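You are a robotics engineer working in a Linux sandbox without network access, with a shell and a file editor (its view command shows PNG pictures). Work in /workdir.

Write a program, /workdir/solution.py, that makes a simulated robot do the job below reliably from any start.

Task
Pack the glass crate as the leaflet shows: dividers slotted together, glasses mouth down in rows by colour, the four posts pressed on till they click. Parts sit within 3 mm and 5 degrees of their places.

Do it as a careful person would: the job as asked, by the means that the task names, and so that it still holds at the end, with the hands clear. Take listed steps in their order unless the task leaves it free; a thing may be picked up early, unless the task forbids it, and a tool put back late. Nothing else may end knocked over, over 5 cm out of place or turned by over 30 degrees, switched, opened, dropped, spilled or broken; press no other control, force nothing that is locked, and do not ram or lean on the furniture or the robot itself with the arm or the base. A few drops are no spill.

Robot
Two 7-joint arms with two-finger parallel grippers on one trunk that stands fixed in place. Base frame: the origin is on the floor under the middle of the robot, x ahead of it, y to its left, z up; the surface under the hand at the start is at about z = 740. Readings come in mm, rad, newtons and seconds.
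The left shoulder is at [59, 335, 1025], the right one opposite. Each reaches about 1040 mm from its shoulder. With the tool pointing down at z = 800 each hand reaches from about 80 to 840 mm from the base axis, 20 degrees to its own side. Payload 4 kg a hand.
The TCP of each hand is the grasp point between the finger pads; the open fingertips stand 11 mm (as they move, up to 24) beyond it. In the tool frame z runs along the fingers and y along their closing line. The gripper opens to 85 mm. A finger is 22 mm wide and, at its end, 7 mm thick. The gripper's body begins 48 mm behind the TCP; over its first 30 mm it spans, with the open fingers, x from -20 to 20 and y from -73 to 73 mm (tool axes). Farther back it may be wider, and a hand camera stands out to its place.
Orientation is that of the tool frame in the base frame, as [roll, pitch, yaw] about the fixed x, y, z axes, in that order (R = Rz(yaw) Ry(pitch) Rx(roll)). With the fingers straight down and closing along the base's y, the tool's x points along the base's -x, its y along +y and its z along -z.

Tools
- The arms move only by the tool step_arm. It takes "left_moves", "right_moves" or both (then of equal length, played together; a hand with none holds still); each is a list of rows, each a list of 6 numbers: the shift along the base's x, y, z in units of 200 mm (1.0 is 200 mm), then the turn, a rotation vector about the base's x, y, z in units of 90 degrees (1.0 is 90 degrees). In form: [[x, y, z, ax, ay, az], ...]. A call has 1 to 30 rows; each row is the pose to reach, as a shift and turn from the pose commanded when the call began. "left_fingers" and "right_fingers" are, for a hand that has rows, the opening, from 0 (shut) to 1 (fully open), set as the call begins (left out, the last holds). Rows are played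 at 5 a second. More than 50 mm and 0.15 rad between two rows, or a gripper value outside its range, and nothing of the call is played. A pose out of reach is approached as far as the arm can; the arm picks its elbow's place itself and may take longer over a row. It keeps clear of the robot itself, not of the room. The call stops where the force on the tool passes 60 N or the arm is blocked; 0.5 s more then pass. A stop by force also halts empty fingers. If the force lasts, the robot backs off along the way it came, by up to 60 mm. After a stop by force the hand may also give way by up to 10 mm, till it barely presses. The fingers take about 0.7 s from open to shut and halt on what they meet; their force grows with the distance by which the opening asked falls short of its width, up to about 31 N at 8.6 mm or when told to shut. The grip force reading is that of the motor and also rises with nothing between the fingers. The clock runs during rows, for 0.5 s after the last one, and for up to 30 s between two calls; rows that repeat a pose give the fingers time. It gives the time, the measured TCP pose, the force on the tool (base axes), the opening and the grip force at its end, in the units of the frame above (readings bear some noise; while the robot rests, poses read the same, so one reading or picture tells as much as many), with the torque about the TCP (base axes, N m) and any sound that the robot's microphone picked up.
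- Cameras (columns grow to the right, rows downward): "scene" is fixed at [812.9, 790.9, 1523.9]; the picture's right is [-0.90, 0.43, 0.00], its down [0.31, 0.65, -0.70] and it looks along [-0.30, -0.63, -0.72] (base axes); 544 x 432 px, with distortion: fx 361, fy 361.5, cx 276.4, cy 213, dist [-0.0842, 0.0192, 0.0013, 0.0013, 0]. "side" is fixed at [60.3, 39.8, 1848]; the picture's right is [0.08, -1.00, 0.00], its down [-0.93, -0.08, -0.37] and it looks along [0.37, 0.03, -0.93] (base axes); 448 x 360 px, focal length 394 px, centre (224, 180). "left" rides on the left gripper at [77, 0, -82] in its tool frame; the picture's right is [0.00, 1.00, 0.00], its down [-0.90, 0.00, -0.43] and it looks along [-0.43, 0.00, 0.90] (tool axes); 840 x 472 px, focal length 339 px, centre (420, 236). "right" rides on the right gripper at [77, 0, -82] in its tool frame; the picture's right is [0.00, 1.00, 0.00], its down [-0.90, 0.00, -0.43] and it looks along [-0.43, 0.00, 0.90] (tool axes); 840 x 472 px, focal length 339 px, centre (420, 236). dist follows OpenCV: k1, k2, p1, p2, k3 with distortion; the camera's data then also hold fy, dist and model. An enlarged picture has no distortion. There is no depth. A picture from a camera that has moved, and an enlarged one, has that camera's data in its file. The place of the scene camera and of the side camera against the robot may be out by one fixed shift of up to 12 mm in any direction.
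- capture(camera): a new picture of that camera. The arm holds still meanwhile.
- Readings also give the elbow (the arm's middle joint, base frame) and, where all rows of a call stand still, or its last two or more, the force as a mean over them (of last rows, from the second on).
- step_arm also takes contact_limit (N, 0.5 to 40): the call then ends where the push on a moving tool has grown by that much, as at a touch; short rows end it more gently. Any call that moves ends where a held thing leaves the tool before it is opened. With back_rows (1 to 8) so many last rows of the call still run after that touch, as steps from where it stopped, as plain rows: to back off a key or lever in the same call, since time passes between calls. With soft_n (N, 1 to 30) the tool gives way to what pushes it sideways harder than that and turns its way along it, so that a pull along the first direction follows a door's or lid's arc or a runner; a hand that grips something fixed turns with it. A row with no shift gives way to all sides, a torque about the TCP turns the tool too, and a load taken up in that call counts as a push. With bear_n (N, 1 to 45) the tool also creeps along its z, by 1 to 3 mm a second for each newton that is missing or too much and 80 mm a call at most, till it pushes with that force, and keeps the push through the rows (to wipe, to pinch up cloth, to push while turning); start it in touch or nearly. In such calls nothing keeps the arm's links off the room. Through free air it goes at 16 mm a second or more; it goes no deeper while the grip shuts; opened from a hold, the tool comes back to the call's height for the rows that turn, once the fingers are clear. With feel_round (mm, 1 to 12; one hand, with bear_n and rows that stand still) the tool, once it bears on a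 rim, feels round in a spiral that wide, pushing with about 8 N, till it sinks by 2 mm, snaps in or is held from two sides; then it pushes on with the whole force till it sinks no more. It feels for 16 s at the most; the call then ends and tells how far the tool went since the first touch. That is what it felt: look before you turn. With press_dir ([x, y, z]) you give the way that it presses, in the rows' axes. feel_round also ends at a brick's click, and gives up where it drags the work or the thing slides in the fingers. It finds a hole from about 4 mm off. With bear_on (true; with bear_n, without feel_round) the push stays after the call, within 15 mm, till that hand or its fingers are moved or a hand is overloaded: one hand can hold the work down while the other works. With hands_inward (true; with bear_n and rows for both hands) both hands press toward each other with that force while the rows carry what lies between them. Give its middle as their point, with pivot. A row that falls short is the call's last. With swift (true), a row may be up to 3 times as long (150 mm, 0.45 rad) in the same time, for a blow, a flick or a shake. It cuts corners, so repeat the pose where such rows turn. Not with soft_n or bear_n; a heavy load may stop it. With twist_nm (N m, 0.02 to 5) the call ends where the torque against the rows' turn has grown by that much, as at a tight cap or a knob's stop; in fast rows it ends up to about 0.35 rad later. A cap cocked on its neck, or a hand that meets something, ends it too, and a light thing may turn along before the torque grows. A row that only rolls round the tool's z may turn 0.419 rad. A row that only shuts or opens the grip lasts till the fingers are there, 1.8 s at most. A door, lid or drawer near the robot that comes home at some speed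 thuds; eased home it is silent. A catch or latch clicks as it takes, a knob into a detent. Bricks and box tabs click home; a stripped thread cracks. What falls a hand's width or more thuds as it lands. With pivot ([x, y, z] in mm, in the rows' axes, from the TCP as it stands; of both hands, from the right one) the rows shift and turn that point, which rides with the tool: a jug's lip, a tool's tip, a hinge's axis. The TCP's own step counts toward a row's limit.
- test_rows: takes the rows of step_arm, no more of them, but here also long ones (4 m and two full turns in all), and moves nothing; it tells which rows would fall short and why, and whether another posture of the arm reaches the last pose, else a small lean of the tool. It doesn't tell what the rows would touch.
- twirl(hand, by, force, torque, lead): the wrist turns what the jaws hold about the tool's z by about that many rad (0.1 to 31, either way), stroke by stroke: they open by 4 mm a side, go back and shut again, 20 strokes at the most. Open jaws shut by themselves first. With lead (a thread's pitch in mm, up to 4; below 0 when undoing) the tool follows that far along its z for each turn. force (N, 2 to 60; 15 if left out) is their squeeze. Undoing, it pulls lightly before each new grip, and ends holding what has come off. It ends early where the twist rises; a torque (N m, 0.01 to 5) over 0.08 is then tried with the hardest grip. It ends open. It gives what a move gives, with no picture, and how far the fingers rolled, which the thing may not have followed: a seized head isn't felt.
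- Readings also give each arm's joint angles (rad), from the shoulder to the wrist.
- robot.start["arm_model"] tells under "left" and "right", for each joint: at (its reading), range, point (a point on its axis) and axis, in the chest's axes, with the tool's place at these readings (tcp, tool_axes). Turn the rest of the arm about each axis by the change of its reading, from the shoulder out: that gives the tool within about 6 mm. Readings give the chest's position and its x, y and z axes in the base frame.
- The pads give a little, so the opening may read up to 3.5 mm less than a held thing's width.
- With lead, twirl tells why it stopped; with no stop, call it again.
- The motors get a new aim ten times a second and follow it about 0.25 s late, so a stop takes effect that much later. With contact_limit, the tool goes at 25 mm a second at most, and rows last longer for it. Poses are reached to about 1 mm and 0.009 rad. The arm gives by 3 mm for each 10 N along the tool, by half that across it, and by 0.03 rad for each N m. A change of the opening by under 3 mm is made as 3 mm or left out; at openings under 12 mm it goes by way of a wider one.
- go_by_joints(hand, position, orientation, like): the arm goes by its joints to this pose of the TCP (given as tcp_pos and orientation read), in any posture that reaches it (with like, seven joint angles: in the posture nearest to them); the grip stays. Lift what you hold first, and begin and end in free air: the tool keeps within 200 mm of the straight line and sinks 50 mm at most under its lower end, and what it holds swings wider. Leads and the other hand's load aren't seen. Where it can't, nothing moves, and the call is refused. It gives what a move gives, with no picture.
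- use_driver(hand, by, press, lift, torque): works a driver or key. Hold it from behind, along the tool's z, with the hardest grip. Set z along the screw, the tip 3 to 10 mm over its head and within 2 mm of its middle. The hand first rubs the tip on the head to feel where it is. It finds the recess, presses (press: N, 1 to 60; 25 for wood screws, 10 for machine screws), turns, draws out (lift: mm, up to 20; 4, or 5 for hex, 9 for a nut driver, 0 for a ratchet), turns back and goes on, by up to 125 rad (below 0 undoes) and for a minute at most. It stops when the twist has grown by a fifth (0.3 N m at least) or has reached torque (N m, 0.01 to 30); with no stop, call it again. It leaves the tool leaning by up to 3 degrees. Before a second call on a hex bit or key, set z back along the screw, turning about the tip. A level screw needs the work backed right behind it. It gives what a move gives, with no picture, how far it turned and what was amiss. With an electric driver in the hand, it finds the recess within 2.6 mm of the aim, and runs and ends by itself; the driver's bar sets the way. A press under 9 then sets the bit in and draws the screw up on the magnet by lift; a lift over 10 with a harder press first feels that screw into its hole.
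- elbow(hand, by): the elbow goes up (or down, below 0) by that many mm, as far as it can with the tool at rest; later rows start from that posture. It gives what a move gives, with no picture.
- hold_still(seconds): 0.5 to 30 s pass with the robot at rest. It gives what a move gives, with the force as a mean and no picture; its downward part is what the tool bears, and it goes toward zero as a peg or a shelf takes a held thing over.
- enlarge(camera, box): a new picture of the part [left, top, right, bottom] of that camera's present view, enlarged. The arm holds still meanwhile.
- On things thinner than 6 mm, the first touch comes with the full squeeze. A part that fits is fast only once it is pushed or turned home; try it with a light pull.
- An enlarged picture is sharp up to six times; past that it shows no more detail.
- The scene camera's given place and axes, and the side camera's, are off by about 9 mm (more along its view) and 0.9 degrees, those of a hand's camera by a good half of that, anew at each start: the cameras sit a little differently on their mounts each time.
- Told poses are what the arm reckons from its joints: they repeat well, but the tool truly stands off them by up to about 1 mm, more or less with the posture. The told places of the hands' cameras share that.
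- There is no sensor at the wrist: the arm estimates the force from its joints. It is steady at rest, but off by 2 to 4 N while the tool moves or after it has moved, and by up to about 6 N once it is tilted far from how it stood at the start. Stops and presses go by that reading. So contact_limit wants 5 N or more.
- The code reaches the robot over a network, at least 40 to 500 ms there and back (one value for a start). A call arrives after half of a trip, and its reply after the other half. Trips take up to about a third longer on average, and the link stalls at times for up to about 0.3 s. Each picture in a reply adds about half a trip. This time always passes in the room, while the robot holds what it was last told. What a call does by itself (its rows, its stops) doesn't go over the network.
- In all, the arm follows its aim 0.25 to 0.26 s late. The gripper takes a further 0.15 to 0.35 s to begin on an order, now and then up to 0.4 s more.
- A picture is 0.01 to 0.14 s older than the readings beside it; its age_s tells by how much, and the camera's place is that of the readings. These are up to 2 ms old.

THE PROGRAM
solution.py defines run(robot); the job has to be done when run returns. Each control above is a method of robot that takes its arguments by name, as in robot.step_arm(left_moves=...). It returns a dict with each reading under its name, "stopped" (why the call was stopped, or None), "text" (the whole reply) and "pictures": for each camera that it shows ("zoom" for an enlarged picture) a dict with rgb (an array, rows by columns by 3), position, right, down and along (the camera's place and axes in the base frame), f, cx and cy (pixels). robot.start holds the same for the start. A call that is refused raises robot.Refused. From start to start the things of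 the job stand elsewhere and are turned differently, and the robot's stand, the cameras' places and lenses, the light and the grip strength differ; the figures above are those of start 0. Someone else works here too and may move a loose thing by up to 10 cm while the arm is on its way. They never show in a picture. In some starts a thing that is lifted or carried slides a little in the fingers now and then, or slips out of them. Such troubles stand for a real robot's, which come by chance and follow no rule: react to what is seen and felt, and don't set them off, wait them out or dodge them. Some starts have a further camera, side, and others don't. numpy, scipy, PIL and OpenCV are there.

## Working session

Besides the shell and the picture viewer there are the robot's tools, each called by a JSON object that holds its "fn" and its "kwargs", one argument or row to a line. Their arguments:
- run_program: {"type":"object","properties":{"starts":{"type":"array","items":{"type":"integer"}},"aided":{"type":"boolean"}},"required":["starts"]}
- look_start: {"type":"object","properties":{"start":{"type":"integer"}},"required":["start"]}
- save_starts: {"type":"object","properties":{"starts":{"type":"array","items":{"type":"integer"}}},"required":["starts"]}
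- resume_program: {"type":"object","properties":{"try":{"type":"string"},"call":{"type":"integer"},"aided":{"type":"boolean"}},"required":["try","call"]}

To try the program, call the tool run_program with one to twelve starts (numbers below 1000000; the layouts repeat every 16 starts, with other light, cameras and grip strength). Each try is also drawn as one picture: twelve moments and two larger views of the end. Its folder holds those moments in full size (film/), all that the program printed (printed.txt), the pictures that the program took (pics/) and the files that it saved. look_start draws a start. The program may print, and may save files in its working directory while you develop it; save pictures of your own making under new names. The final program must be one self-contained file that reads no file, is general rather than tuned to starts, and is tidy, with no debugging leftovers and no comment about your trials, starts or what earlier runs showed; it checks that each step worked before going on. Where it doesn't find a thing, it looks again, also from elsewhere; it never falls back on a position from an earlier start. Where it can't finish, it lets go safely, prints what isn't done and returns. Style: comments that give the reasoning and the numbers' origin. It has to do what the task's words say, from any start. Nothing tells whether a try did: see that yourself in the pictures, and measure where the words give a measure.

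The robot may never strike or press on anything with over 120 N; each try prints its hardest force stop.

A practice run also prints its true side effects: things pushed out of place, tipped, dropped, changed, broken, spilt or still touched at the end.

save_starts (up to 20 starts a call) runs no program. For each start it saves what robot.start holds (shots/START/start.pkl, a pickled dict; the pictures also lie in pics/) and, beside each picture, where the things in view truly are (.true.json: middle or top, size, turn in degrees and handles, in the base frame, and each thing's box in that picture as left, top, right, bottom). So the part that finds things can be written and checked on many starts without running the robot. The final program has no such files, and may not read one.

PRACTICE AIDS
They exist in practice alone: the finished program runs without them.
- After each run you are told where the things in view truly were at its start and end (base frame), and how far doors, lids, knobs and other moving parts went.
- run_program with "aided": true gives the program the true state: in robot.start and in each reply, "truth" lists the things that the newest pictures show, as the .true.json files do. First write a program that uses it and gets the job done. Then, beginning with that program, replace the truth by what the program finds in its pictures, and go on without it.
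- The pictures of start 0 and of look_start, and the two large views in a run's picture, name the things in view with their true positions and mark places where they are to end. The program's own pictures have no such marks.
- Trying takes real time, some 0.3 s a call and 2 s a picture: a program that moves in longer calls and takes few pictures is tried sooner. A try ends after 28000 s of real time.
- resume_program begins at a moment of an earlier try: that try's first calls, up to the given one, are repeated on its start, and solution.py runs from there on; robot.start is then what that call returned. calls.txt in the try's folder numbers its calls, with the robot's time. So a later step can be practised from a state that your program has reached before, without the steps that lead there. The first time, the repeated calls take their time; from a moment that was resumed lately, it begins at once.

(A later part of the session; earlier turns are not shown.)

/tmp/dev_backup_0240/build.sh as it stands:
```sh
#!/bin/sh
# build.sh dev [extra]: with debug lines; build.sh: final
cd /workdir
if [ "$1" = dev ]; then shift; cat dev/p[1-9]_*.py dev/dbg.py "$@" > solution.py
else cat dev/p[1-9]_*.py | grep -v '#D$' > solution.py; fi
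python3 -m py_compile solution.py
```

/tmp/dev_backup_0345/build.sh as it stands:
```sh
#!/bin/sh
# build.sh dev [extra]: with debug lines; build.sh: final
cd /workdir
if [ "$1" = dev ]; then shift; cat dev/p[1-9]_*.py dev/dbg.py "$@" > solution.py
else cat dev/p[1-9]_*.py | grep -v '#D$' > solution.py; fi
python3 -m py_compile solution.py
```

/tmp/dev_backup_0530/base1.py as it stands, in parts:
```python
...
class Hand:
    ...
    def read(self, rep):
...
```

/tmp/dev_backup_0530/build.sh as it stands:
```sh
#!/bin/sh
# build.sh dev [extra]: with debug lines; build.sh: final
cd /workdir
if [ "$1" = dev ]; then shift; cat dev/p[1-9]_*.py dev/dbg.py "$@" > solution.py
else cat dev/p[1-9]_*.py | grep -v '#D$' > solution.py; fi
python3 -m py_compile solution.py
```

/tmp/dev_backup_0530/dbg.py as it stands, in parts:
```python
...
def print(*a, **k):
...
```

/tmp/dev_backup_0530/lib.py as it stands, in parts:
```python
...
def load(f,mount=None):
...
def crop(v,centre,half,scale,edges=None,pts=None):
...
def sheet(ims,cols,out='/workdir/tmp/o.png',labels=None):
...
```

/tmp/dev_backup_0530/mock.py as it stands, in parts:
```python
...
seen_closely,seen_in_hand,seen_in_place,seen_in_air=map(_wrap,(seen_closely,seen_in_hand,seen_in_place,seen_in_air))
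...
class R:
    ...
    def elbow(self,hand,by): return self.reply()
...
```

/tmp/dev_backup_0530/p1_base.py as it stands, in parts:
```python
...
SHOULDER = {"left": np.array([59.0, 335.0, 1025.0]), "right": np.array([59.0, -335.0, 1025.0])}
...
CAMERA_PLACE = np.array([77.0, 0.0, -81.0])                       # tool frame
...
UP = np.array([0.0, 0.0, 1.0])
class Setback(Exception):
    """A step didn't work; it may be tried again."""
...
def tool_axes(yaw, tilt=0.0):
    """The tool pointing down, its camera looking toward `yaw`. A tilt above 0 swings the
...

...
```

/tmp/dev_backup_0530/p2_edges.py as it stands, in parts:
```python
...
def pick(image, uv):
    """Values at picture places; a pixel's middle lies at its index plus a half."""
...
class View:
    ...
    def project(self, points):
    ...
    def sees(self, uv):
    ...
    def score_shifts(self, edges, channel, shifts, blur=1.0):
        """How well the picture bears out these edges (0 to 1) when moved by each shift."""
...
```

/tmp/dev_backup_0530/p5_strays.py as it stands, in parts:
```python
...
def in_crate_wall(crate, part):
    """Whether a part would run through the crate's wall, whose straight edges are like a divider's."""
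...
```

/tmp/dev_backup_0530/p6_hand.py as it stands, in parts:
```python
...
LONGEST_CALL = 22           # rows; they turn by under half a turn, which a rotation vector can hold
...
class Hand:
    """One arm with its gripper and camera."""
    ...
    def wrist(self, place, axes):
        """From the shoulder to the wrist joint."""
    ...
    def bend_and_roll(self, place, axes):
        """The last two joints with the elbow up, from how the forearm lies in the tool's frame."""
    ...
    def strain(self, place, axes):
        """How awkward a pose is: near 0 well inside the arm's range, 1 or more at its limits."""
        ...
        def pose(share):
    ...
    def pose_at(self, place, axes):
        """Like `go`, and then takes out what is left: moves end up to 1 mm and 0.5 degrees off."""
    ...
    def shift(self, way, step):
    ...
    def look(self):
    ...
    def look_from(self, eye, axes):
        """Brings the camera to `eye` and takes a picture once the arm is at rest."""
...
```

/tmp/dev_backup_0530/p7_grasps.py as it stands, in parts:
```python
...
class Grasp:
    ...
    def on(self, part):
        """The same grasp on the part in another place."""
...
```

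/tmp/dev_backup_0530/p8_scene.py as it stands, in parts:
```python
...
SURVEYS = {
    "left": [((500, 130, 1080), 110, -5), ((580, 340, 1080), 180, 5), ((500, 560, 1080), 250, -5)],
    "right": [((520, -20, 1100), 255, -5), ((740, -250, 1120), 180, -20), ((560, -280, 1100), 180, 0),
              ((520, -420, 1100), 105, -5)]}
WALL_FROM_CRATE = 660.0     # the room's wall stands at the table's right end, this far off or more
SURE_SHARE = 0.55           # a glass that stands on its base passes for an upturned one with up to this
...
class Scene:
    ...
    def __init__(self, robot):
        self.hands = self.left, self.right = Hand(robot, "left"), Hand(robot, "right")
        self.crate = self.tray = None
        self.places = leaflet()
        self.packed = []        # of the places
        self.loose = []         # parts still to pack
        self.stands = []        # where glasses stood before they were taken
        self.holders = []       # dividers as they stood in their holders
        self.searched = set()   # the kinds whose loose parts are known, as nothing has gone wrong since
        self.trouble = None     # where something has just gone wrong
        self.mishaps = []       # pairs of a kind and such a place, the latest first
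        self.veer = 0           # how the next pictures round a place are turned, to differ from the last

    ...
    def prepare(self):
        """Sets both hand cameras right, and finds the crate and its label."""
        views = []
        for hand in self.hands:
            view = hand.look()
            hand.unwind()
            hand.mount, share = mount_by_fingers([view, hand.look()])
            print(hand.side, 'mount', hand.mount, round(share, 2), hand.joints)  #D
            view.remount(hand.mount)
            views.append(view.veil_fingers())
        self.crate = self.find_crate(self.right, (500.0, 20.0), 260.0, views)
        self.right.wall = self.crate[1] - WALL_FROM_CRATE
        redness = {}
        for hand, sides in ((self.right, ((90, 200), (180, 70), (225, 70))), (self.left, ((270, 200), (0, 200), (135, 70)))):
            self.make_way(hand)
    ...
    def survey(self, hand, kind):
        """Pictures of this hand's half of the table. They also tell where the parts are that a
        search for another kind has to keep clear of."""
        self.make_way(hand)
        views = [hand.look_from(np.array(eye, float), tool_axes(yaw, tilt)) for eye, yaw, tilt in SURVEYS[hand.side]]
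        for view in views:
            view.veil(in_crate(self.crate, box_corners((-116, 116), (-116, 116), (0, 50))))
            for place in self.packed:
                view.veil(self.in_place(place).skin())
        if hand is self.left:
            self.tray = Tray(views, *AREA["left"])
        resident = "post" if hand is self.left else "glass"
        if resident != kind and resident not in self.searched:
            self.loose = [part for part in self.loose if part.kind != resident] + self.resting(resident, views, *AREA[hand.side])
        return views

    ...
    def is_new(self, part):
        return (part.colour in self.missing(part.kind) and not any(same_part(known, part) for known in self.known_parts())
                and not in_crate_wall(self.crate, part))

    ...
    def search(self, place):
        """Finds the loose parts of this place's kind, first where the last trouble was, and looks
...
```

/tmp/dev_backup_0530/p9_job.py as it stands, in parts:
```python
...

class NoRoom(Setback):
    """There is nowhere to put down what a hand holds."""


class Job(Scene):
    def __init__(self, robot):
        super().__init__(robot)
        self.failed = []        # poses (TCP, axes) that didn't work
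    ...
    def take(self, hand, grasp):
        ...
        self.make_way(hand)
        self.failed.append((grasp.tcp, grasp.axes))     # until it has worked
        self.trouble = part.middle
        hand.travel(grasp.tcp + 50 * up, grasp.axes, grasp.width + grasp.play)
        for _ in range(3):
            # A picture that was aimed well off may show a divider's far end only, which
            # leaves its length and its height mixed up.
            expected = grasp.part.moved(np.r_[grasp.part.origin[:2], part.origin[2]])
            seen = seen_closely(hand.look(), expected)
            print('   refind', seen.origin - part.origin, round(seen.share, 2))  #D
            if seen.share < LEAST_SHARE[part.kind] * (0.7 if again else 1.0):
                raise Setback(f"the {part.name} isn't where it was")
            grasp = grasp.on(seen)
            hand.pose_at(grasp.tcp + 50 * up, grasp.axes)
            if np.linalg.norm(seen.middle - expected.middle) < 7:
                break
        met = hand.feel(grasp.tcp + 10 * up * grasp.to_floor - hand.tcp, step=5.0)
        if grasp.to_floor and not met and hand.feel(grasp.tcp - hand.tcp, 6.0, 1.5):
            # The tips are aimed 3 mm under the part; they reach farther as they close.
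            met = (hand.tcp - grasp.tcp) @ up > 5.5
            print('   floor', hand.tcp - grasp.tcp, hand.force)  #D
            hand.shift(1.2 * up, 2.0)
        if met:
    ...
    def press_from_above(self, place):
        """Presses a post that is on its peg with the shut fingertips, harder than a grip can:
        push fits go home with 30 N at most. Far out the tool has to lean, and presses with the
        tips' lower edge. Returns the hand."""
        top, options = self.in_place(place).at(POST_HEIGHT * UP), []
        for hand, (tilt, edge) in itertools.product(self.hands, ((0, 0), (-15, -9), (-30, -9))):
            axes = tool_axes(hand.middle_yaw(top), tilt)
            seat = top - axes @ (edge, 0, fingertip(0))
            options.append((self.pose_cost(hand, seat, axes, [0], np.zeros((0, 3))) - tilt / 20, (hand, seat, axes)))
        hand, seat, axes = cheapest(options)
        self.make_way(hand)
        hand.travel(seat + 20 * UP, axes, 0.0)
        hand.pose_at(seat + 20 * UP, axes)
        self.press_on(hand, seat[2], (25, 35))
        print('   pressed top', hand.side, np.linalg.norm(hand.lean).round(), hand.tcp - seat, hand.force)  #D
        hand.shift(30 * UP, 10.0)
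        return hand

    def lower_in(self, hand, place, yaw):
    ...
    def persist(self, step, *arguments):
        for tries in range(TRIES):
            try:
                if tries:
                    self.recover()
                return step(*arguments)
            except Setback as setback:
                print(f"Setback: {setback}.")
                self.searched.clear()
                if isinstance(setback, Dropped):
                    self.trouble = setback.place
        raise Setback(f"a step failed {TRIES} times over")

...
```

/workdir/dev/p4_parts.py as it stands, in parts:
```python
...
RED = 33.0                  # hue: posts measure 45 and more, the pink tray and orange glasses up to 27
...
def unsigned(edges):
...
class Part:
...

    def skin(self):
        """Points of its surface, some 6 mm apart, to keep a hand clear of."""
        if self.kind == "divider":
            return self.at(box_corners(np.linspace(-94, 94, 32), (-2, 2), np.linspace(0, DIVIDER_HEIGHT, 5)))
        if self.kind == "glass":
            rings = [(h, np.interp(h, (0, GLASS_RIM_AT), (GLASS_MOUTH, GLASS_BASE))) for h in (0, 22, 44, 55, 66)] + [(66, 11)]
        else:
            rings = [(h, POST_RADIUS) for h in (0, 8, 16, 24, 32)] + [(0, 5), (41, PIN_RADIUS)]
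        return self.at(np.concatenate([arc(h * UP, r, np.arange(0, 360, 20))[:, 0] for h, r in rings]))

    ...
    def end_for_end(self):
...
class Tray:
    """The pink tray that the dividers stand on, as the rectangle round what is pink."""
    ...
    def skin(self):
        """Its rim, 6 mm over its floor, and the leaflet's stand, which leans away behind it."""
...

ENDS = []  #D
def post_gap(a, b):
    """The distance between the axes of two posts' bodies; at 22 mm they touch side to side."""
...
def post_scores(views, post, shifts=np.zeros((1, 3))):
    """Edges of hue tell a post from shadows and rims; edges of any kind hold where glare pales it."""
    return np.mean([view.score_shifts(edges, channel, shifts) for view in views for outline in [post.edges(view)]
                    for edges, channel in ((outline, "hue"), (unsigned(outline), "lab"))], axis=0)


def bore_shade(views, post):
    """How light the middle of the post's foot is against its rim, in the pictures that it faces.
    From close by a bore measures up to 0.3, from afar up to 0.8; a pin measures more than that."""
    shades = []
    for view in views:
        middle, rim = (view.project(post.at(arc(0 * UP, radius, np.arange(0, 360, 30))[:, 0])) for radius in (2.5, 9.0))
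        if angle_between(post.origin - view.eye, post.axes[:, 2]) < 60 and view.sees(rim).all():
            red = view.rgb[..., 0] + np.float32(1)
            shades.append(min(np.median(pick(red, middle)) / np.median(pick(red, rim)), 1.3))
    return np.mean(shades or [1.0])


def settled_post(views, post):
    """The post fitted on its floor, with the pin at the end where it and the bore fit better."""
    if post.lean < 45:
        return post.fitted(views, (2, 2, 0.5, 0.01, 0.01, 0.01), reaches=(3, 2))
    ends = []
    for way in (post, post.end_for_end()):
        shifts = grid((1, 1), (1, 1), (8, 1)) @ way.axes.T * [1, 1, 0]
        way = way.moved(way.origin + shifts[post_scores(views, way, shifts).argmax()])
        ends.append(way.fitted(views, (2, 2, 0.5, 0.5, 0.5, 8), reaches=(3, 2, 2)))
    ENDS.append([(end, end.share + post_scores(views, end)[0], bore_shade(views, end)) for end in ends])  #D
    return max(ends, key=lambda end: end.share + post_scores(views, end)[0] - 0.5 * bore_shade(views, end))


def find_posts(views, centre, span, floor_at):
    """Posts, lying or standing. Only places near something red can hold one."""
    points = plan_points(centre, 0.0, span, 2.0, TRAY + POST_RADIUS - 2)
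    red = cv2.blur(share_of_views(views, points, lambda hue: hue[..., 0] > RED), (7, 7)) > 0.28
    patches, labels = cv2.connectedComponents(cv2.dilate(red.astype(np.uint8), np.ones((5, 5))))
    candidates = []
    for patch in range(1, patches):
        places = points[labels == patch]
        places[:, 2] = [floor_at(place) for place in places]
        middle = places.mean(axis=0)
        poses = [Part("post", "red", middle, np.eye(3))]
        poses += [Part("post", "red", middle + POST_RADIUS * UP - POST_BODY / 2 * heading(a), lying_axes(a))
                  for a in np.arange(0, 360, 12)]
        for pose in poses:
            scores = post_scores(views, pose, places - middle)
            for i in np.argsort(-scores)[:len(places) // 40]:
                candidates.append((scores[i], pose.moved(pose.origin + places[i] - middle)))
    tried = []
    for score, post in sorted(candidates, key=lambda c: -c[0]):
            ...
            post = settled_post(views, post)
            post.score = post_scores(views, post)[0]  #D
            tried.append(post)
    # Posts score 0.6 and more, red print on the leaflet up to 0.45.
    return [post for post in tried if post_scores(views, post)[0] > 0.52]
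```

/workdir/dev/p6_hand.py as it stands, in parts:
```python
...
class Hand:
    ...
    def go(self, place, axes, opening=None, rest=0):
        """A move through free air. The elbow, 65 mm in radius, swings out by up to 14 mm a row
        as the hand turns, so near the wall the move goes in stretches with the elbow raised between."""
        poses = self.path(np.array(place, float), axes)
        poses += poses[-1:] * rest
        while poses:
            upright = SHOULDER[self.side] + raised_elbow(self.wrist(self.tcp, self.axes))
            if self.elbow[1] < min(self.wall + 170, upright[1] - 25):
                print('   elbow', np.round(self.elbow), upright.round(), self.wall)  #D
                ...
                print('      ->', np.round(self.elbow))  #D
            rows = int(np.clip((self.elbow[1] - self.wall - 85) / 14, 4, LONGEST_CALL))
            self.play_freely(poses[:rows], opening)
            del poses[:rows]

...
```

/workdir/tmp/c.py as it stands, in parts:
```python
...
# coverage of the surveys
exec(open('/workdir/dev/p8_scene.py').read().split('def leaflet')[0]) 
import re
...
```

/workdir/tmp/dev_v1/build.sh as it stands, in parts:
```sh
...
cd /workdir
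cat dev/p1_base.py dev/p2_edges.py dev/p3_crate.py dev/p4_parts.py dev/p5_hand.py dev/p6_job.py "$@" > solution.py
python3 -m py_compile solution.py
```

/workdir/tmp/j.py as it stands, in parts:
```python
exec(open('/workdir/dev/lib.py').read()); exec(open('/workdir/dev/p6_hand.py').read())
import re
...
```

```bash
cd /workdir && python3 - <<'E'
def sub(f,a,b):
    s=open(f).read(); assert s.count(a)==1,(f,a,s.count(a)); open(f,'w').write(s.replace(a,b))
P4='dev/p4_parts.py'
sub(P4,'''    """Edges of hue tell a post from shadows and rims; edges of any kind hold where glare pales it."""
    return np.mean([view.score_shifts(edges, channel, shifts) for view in views for outline in [post.edges(view)]
                    for edges, channel in ((outline, "hue"), (unsigned(outline), "lab"))], axis=0)
''','''    """The mean over the pictures that show the post; where there is but one, a faint one is added.
    Edges of hue tell a post from shadows and rims; edges of any kind hold where glare pales it."""
    scores = [view.score_shifts(edges, channel, shifts)
              for view in views if view.sees(view.project(post.skin())).mean() > 0.6
              for outline in [post.edges(view)] for edges, channel in ((outline, "hue"), (unsigned(outline), "lab"))]
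    return np.mean(scores + [np.full(len(shifts), 0.3)] * (4 - len(scores)), axis=0)
''')
sub(P4,'''            post.score = post_scores(views, post)[0]  #D
            tried.append(post)
    # Posts score 0.6 and more, red print on the leaflet up to 0.45.
    return [post for post in tried if post_scores(views, post)[0] > 0.52]
''','''            post.score = post.share  #D
            post.share = min(post.share, post_scores(views, post)[0])
            tried.append(post)
    # Posts that show in two pictures score 0.6 and more, in one 0.47 and more.
    return [post for post in tried if post.share > 0.44]
''')
E
cat > tmp/b4.py <<'E'
exec(open('/workdir/dev/lib.py').read())
for run in sorted(glob.glob('runs/02[1-3]_*'))[int(sys.argv[1])::2]:
    vs=[]
    for f in sorted(glob.glob(run+'/w*_survey.pkl')):
        v=load(f)
        if v.side=='left': vs.append(v)
    vs=vs[:3]
    tray=Tray(vs,(450.,350.),330.)
    t=time.time()
    ps=sorted(find_posts(vs,(450.,350.),330.,tray.floor_at),key=lambda p:-p.share)
    print(run[5:],'%.0fs'%(time.time()-t),' '.join('%.2f'%p.share for p in ps[:4]),'|',' '.join('%.2f/%.2f@%s'%(p.share,p.score,((p.middle-tray.origin)@tray.axes)[:2].round()-[round(tray.half[0]),0]) for p in ps[4:]),flush=True)
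E
(python3 tmp/b4.py 0 > tmp/b3a.txt & python3 tmp/b4.py 1 > tmp/b3b.txt; wait); cat tmp/b3a.txt tmp/b3b.txt | cut -c1-170
```

```text
021_start54 3s 0.87 0.87 0.77 0.77 | 
021_start56 3s 0.80 0.79 0.79 0.76 | 
021_start58 3s 0.86 0.84 0.77 0.59 | 0.44/0.85@[64. 51.]
021_start60 2s 0.87 0.86 0.84 0.53 | 
021_start62 3s 0.85 0.85 0.67 0.58 | 
022_start64 4s 0.84 0.82 0.80 0.72 | 
022_start66 3s 0.87 0.87 0.86 0.85 | 
022_start68 3s 0.87 0.86 0.86 0.85 | 
022_start71 3s 0.85 0.85 0.85 0.84 | 
022_start87 3s 0.82 0.81 0.71 0.69 | 
023_start110 3s 0.85 0.74 0.74 0.62 | 
023_start72 3s 0.85 0.85 0.82 0.80 | 
023_start74 3s 0.86 0.84 0.82 0.81 | 
023_start76 2s 0.83 0.82 0.79 0.58 | 
023_start79 3s 0.87 0.85 0.81 0.79 | 
023_start84 3s 0.88 0.86 0.85 0.82 | 
021_start55 3s 0.85 0.84 0.81 0.79 | 
021_start57 3s 0.85 0.85 0.84 0.84 | 0.48/0.48@[ 60. 144.]
021_start59 2s 0.86 0.86 0.85 0.81 | 
021_start61 3s 0.86 0.85 0.84 0.83 | 
021_start63 3s 0.86 0.84 0.82 0.78 | 
022_start65 3s 0.88 0.86 0.84 0.58 | 
022_start67 3s 0.82 0.80 0.78 0.75 | 
022_start69 3s 0.86 0.85 0.84 0.78 | 0.45/0.46@[75. 51.]
022_start78 3s 0.86 0.75 0.62 | 
022_start94 3s 0.85 0.84 0.82 0.50 | 
023_start70 3s 0.85 0.81 0.78 0.75 | 
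023_start73 3s 0.84 0.84 0.82 0.82 | 
023_start75 2s 0.83 0.82 0.79 0.75 | 
023_start77 3s 0.84 0.83 0.80 0.76 | 
023_start81 3s 0.86 0.85 0.80 0.76 | 
023_start92 3s 0.85 0.81 0.77 0.58 | 0.57/0.58@[-287.    7.] 0.48/0.48@[-224.  -93.]
```

```bash
cd /workdir && cat > tmp/b5.py <<'E'
exec(open('/workdir/dev/lib.py').read())
ims=[];lab=[]
for run in sys.argv[1:]:
    vs=[v for v in map(load,sorted(glob.glob(run+'/w*_survey.pkl'))) if v.side=='left'][:3]
    tray=Tray(vs,(450.,350.),330.)
    ps=sorted(find_posts(vs,(450.,350.),330.,tray.floor_at),key=lambda p:-p.share)
    for p in ps[3:]:
        print(p.middle,p.share,p.score,p.lean,[round(v.sees(v.project(p.skin())).mean(),2) for v in vs])
        for v in vs: ims.append(crop(v,p.middle,(50,35),2.4,edges=p.edges(v)));lab.append('%.2f'%p.share)
sheet(ims,3,labels=lab)
E
python3 tmp/b5.py runs/023_start92
```

```text
[220.4  364.11 750.92] 0.5839075833559035 0.9836065573770492 89.94761189957079 [np.float64(0.0), np.float64(1.0), np.float64(0.0)]
[272.58 309.14 759.17] 0.5698284 0.5779816513761468 89.9319711848329 [np.float64(0.14), np.float64(1.0), np.float64(1.0)]
[329.23 204.83 759.1 ] 0.47619047619047616 0.47619047619047616 90.01549116444909 [np.float64(1.0), np.float64(1.0), np.float64(1.0)]
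```

View /workdir/tmp/o.png

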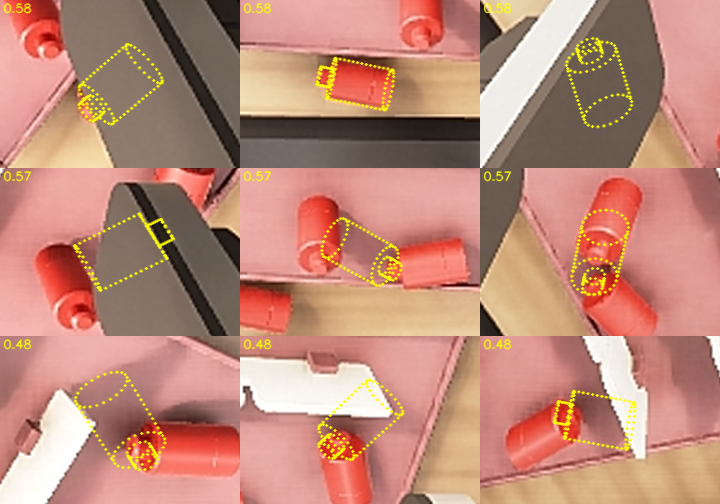

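```bash
cd /workdir && python3 - <<'E'
def sub(f,a,b):
    s=open(f).read(); assert s.count(a)==1,(f,a,s.count(a)); open(f,'w').write(s.replace(a,b))
P4='dev/p4_parts.py'
sub(P4,'''def bore_shade(views, post):''','''def red_share(views, post):
    """How much of the post is red in the pictures that show it."""
    points = (post.skin() + 0.3 * (post.middle - post.skin()))
    hues = [pick(view.channel("hue"), uv)[view.sees(uv), 0, 0] for view in views for uv in [view.project(points)]]
    return np.mean(np.concatenate(hues + [[0]]) > RED)


def bore_shade(views, post):''')
sub(P4,"            post.score = post.share  #D\n","            post.score = red_share(views, post)  #D\n")
E
sed -i "s|' '.join('%.2f'%p.share for p in ps\[:4\])|' '.join('%.2f/%.2f'%(p.share,p.score) for p in ps[:4])|" tmp/b4.py
(python3 tmp/b4.py 0 > tmp/b3a.txt & python3 tmp/b4.py 1 > tmp/b3b.txt; wait); cat tmp/b3a.txt tmp/b3b.txt | cut -c1-170
```

```text
021_start54 3s 0.87/0.99 0.87/0.99 0.77/0.97 0.77/0.93 | 
021_start56 3s 0.80/1.00 0.79/0.97 0.79/1.00 0.76/1.00 | 
021_start58 3s 0.86/0.96 0.84/0.96 0.77/0.53 0.59/0.67 | 0.44/0.12@[64. 51.]
021_start60 3s 0.87/0.99 0.86/0.94 0.84/1.00 0.53/0.99 | 
021_start62 2s 0.85/1.00 0.85/1.00 0.67/1.00 0.58/0.99 | 
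022_start64 4s 0.84/0.97 0.82/0.89 0.80/0.71 0.72/0.57 | 
022_start66 3s 0.87/0.93 0.87/0.99 0.86/1.00 0.85/0.97 | 
022_start68 3s 0.87/1.00 0.86/1.00 0.86/1.00 0.85/0.95 | 
022_start71 3s 0.85/0.97 0.85/0.97 0.85/0.99 0.84/0.91 | 
022_start87 3s 0.82/0.69 0.81/0.69 0.71/0.41 0.69/0.47 | 
023_start110 3s 0.85/0.97 0.74/0.61 0.74/0.87 0.62/0.93 | 
023_start72 3s 0.85/1.00 0.85/1.00 0.82/1.00 0.80/0.96 | 
023_start74 3s 0.86/0.97 0.84/1.00 0.82/0.70 0.81/0.80 | 
023_start76 3s 0.83/0.88 0.82/0.91 0.79/0.98 0.58/0.85 | 
023_start79 4s 0.87/0.94 0.85/0.90 0.81/0.92 0.79/0.78 | 
023_start84 3s 0.88/0.99 0.86/0.97 0.85/1.00 0.82/0.78 | 
021_start55 3s 0.85/1.00 0.84/0.99 0.81/0.86 0.79/0.81 | 
021_start57 4s 0.85/0.88 0.85/0.98 0.84/0.99 0.84/0.94 | 0.48/0.13@[ 60. 144.]
021_start59 3s 0.86/0.97 0.86/0.63 0.85/0.96 0.81/0.75 | 
021_start61 4s 0.86/0.84 0.85/1.00 0.84/1.00 0.83/0.93 | 
021_start63 4s 0.86/0.93 0.84/0.90 0.82/0.88 0.78/0.78 | 
022_start65 3s 0.88/0.89 0.86/0.99 0.84/0.90 0.58/0.89 | 
022_start67 3s 0.82/0.97 0.80/1.00 0.78/0.92 0.75/0.99 | 
022_start69 4s 0.86/0.97 0.85/0.94 0.84/1.00 0.78/0.87 | 0.45/0.15@[75. 51.]
022_start78 3s 0.86/1.00 0.75/0.49 0.62/1.00 | 
022_start94 3s 0.85/1.00 0.84/0.97 0.82/0.95 0.50/0.99 | 
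023_start70 2s 0.85/0.94 0.81/0.94 0.78/0.99 0.75/0.87 | 
023_start73 3s 0.84/0.95 0.84/0.99 0.82/0.97 0.82/0.99 | 
023_start75 3s 0.83/0.92 0.82/0.92 0.79/0.45 0.75/0.67 | 
023_start77 3s 0.84/1.00 0.83/1.00 0.80/1.00 0.76/0.93 | 
023_start81 3s 0.86/0.97 0.85/1.00 0.80/0.91 0.76/0.88 | 
023_start92 3s 0.85/0.81 0.81/0.61 0.77/0.89 0.58/0.99 | 0.57/0.49@[-287.    7.] 0.48/0.25@[-224.  -93.]
```

```bash
cd /workdir && python3 - <<'E'
def sub(f,a,b):
    s=open(f).read(); assert s.count(a)==1,(f,a,s.count(a)); open(f,'w').write(s.replace(a,b))
P4='dev/p4_parts.py'
sub(P4,'''            post.score = red_share(views, post)  #D
            post.share = min(post.share, post_scores(views, post)[0])
            tried.append(post)
    # Posts that show in two pictures score 0.6 and more, in one 0.47 and more.
''','''            post.score = red_share(views, post)  #D
            post.share = min(post.share, post_scores(views, post)[0]) - 0.3 * (1 - red_share(views, post))
            tried.append(post)
    # Posts come to about 0.8, and to 0.5 in glare or from one picture; the gap between two to 0.4.
''')
sub(P4,"    points = (post.skin() + 0.3 * (post.middle - post.skin()))\n","    points = 0.7 * post.skin() + 0.3 * post.middle\n")
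sub(P4,'''    ENDS.append([(end, end.share + post_scores(views, end)[0], bore_shade(views, end)) for end in ends])  #D\n''','')
sub(P4,"ENDS = []  #D\n","")
sub(P4,'''    def skin(self):
        """Its rim,''','''    def at_leaflet(self, place):
        """Whether a place is by the leaflet, whose printed parts aren't to be mistaken for real ones."""
        x, y, _ = (place - self.origin) @ self.axes
        return x > self.half[0] + 25 and abs(y) < self.half[1] + 130

    def skin(self):
        """Its rim,''')
P8='dev/p8_scene.py'
sub(P8,'''                and not in_crate_wall(self.crate, part))''','''                and not in_crate_wall(self.crate, part) and not self.tray.at_leaflet(part.middle))''')
sub(P8,'''    "left": [((500, 130, 1080), 110, -5), ((580, 340, 1080), 180, 5), ((500, 560, 1080), 250, -5)],
    "right": [((520, -20, 1100), 255, -5), ((740, -250, 1120), 180, -20), ((560, -280, 1100), 180, 0),
              ((520, -420, 1100), 105, -5)]}''','''    "left": [((500, 130, 1080), 110, -5), ((400, 340, 1080), 135, -10), ((580, 340, 1080), 180, 5),
             ((500, 560, 1080), 250, -5)],
    "right": [((520, -20, 1100), 255, -5), ((440, -300, 1100), 225, -10), ((560, -280, 1100), 180, 0),
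              ((740, -250, 1120), 180, -20), ((640, -420, 1100), 105, -10), ((520, -420, 1100), 105, -5)]}''')
sub(P8,'''        views = [hand.look_from(np.array(eye, float), tool_axes(yaw, tilt)) for eye, yaw, tilt in SURVEYS[hand.side]]
''','''        views = [hand.look_from(np.array(eye, float), tool_axes(yaw + self.veer / 3, tilt))
                 for eye, yaw, tilt in SURVEYS[hand.side]]
''')
sub(P8,"# how the next pictures round a place are turned, to differ from the last","# how the next pictures are turned, to differ from the last")
P9='dev/p9_job.py'
sub(P9,'''class NoRoom(Setback):
    """There is nowhere to put down what a hand holds."""
''','''class NoRoom(Setback):
    """There is nowhere to put down what a hand holds."""


class Mistaken(Setback):
    """A part isn't as it seemed from afar. That has been noted, so there is no need to search."""
''')
sub(P9,'''            seen = seen_closely(hand.look(), expected)
''','''            view = hand.look()
            seen = seen_closely(view, expected)
''')
sub(P9,'''            grasp = grasp.on(seen)
            hand.pose_at(grasp.tcp + 50 * up, grasp.axes)
''','''            if seen.kind == "post" and bore_shade([view], seen.end_for_end()) < 0.55:
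                part.origin, part.axes = seen.end_for_end().origin, seen.end_for_end().axes
                self.failed.pop()
                raise Mistaken("the post lies the other way round")
            grasp = grasp.on(seen)
            hand.pose_at(grasp.tcp + 50 * up, grasp.axes)
''')
sub(P9,'''                self.searched.clear()
''','''                if not isinstance(setback, Mistaken):
                    self.searched.clear()
''')
sub(P9,'''        hand.shift(30 * UP, 10.0)
        return hand
''','''        if hand.tcp[2] < seat[2] - 12:          # the bare peg is 31 mm lower
            raise Setback("the post isn't on its peg")
        hand.shift(30 * UP, 10.0)
        return hand
''')
P6='dev/p6_hand.py'
sub(P6,'''        """A move through free air. The elbow, 65 mm in radius, swings out by up to 14 mm a row
        as the hand turns, so near the wall the move goes in stretches with the elbow raised between."""''','''        """A move through free air. The elbow, 65 mm in radius, follows the hand toward the wall by
        0.7 of its way, and swings out by up to 14 mm more a row as the hand turns. So near the wall
        the move goes in stretches, with the elbow raised between."""''')
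sub(P6,"min(self.wall + 170, upright[1] - 25)","min(self.wall + 200, upright[1] - 25)")
sub(P6,'''            rows = int(np.clip((self.elbow[1] - self.wall - 85) / 14, 4, LONGEST_CALL))
''','''            swings = [14 * row + 0.7 * max(0.0, self.tcp[1] - pose[0][1]) for row, pose in enumerate(poses, 1)]
            rows = int(np.clip(np.sum(self.elbow[1] - np.maximum.accumulate(swings) > self.wall + 85), 4, LONGEST_CALL))
''')
E
grep -n "survey\|pkl" dev/mock.py | cut -c1-200
python3 - <<'E'
import sys
sys.argv=['x']
exec(open('/workdir/dev/lib.py').read())
src=open('/workdir/dev/p6_hand.py').read(); exec(src)
s8=open('/workdir/dev/p8_scene.py').read(); exec(s8[s8.index('AREA ='):s8.index('WALL_FROM_CRATE')])
for side in SURVEYS:
    h=Hand.__new__(Hand); h.side=side; h.wall=-640 if side=='right' else -1e4
    for eye,yaw,tilt in SURVEYS[side]:
        r=[]
        for dv in(-12,0,12):
            ax=tool_axes(yaw+dv,tilt); tcp=np.array(eye,float)-ax@CAMERA_PLACE
            r.append('%.2f %s'%(h.strain(tcp,ax),np.round(h.bend_and_roll(tcp,ax))))
        print(side,eye,yaw,tilt,tcp.round(),r, (SHOULDER[side]+h.wrist(tcp,ax)).round())
E
```

```text
5:M,C=pickle.load(open('/workdir/tmp/mounts.pkl','rb')); s=3
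6:VL=views(s,'left',('survey',),M); VR=views(s,'right',('survey',),M); T=truth(s)
46:        self.start=pickle.load(open(f'/workdir/shots/{s}/start.pkl','rb')); self.r=dict(self.start); self.n=0
left (500, 130, 1080) 110 -5 [463. 189. 993.] ['0.20 [ 66. -70.]', '0.18 [ 64. -56.]', '0.15 [ 62. -42.]'] [ 449.  212. 1301.]
left (400, 340, 1080) 135 -10 [348. 374. 987.] ['0.21 [ 59. -83.]', '0.20 [ 57. -69.]', '0.17 [ 54. -54.]'] [ 303.  403. 1292.]
left (580, 340, 1080) 180 5 [ 498.  323. 1006.] ['0.09 [ 77. -14.]', '0.02 [77. -1.]', '0.08 [77. 13.]'] [ 524.  328. 1315.]
left (500, 560, 1080) 250 -5 [490. 491. 993.] ['0.15 [63. 39.]', '0.17 [64. 54.]', '0.19 [66. 67.]'] [ 487.  464. 1301.]
right (520, -20, 1100) 255 -5 [ 516.  -90. 1013.] ['0.14 [70. 35.]', '0.17 [72. 49.]', '0.19 [74. 63.]'] [ 515. -117. 1321.]
right (440, -300, 1100) 225 -10 [ 406. -352. 1007.] ['0.15 [57. 42.]', '0.18 [59. 58.]', '0.20 [62. 73.]'] [ 377. -397. 1312.]
right (560, -280, 1100) 180 0 [ 485. -296. 1019.] ['0.11 [ 72. -21.]', '0.06 [72. -7.]', '0.06 [72.  7.]'] [ 485. -296. 1329.]
right (740, -250, 1120) 180 -20 [ 696. -259. 1018.] ['0.12 [ 60. -28.]', '0.08 [ 58. -11.]', '0.06 [57.  7.]'] [ 593. -281. 1309.]
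right (640, -420, 1100) 105 -10 [ 612. -365. 1007.] ['0.23 [ 83. -91.]', '0.21 [ 78. -80.]', '0.19 [ 73. -67.]'] [ 588. -317. 1312.]
right (520, -420, 1100) 105 -5 [ 488. -358. 1013.] ['0.22 [ 72. -90.]', '0.21 [ 70. -78.]', '0.19 [ 68. -65.]'] [ 476. -334. 1321.]
```

```bash
cd /workdir && sh dev/build.sh dev && timeout 550 python3 dev/mock.py 3 0 | tail -3; tail -3 tmp/mock/log.txt; grep -c Setback tmp/mock/log.txt
```

```text
calls 491 58.040898604
inspect blue glass [0. 0. 0.] [([0.0, 0.0], 0.9), ([0.0, 0.0], 0.9)]
inspect blue glass [0. 0. 0.] [([0.0, 0.0], 0.9), ([0.0, 0.0], 0.9)]
The crate is packed.
0
```

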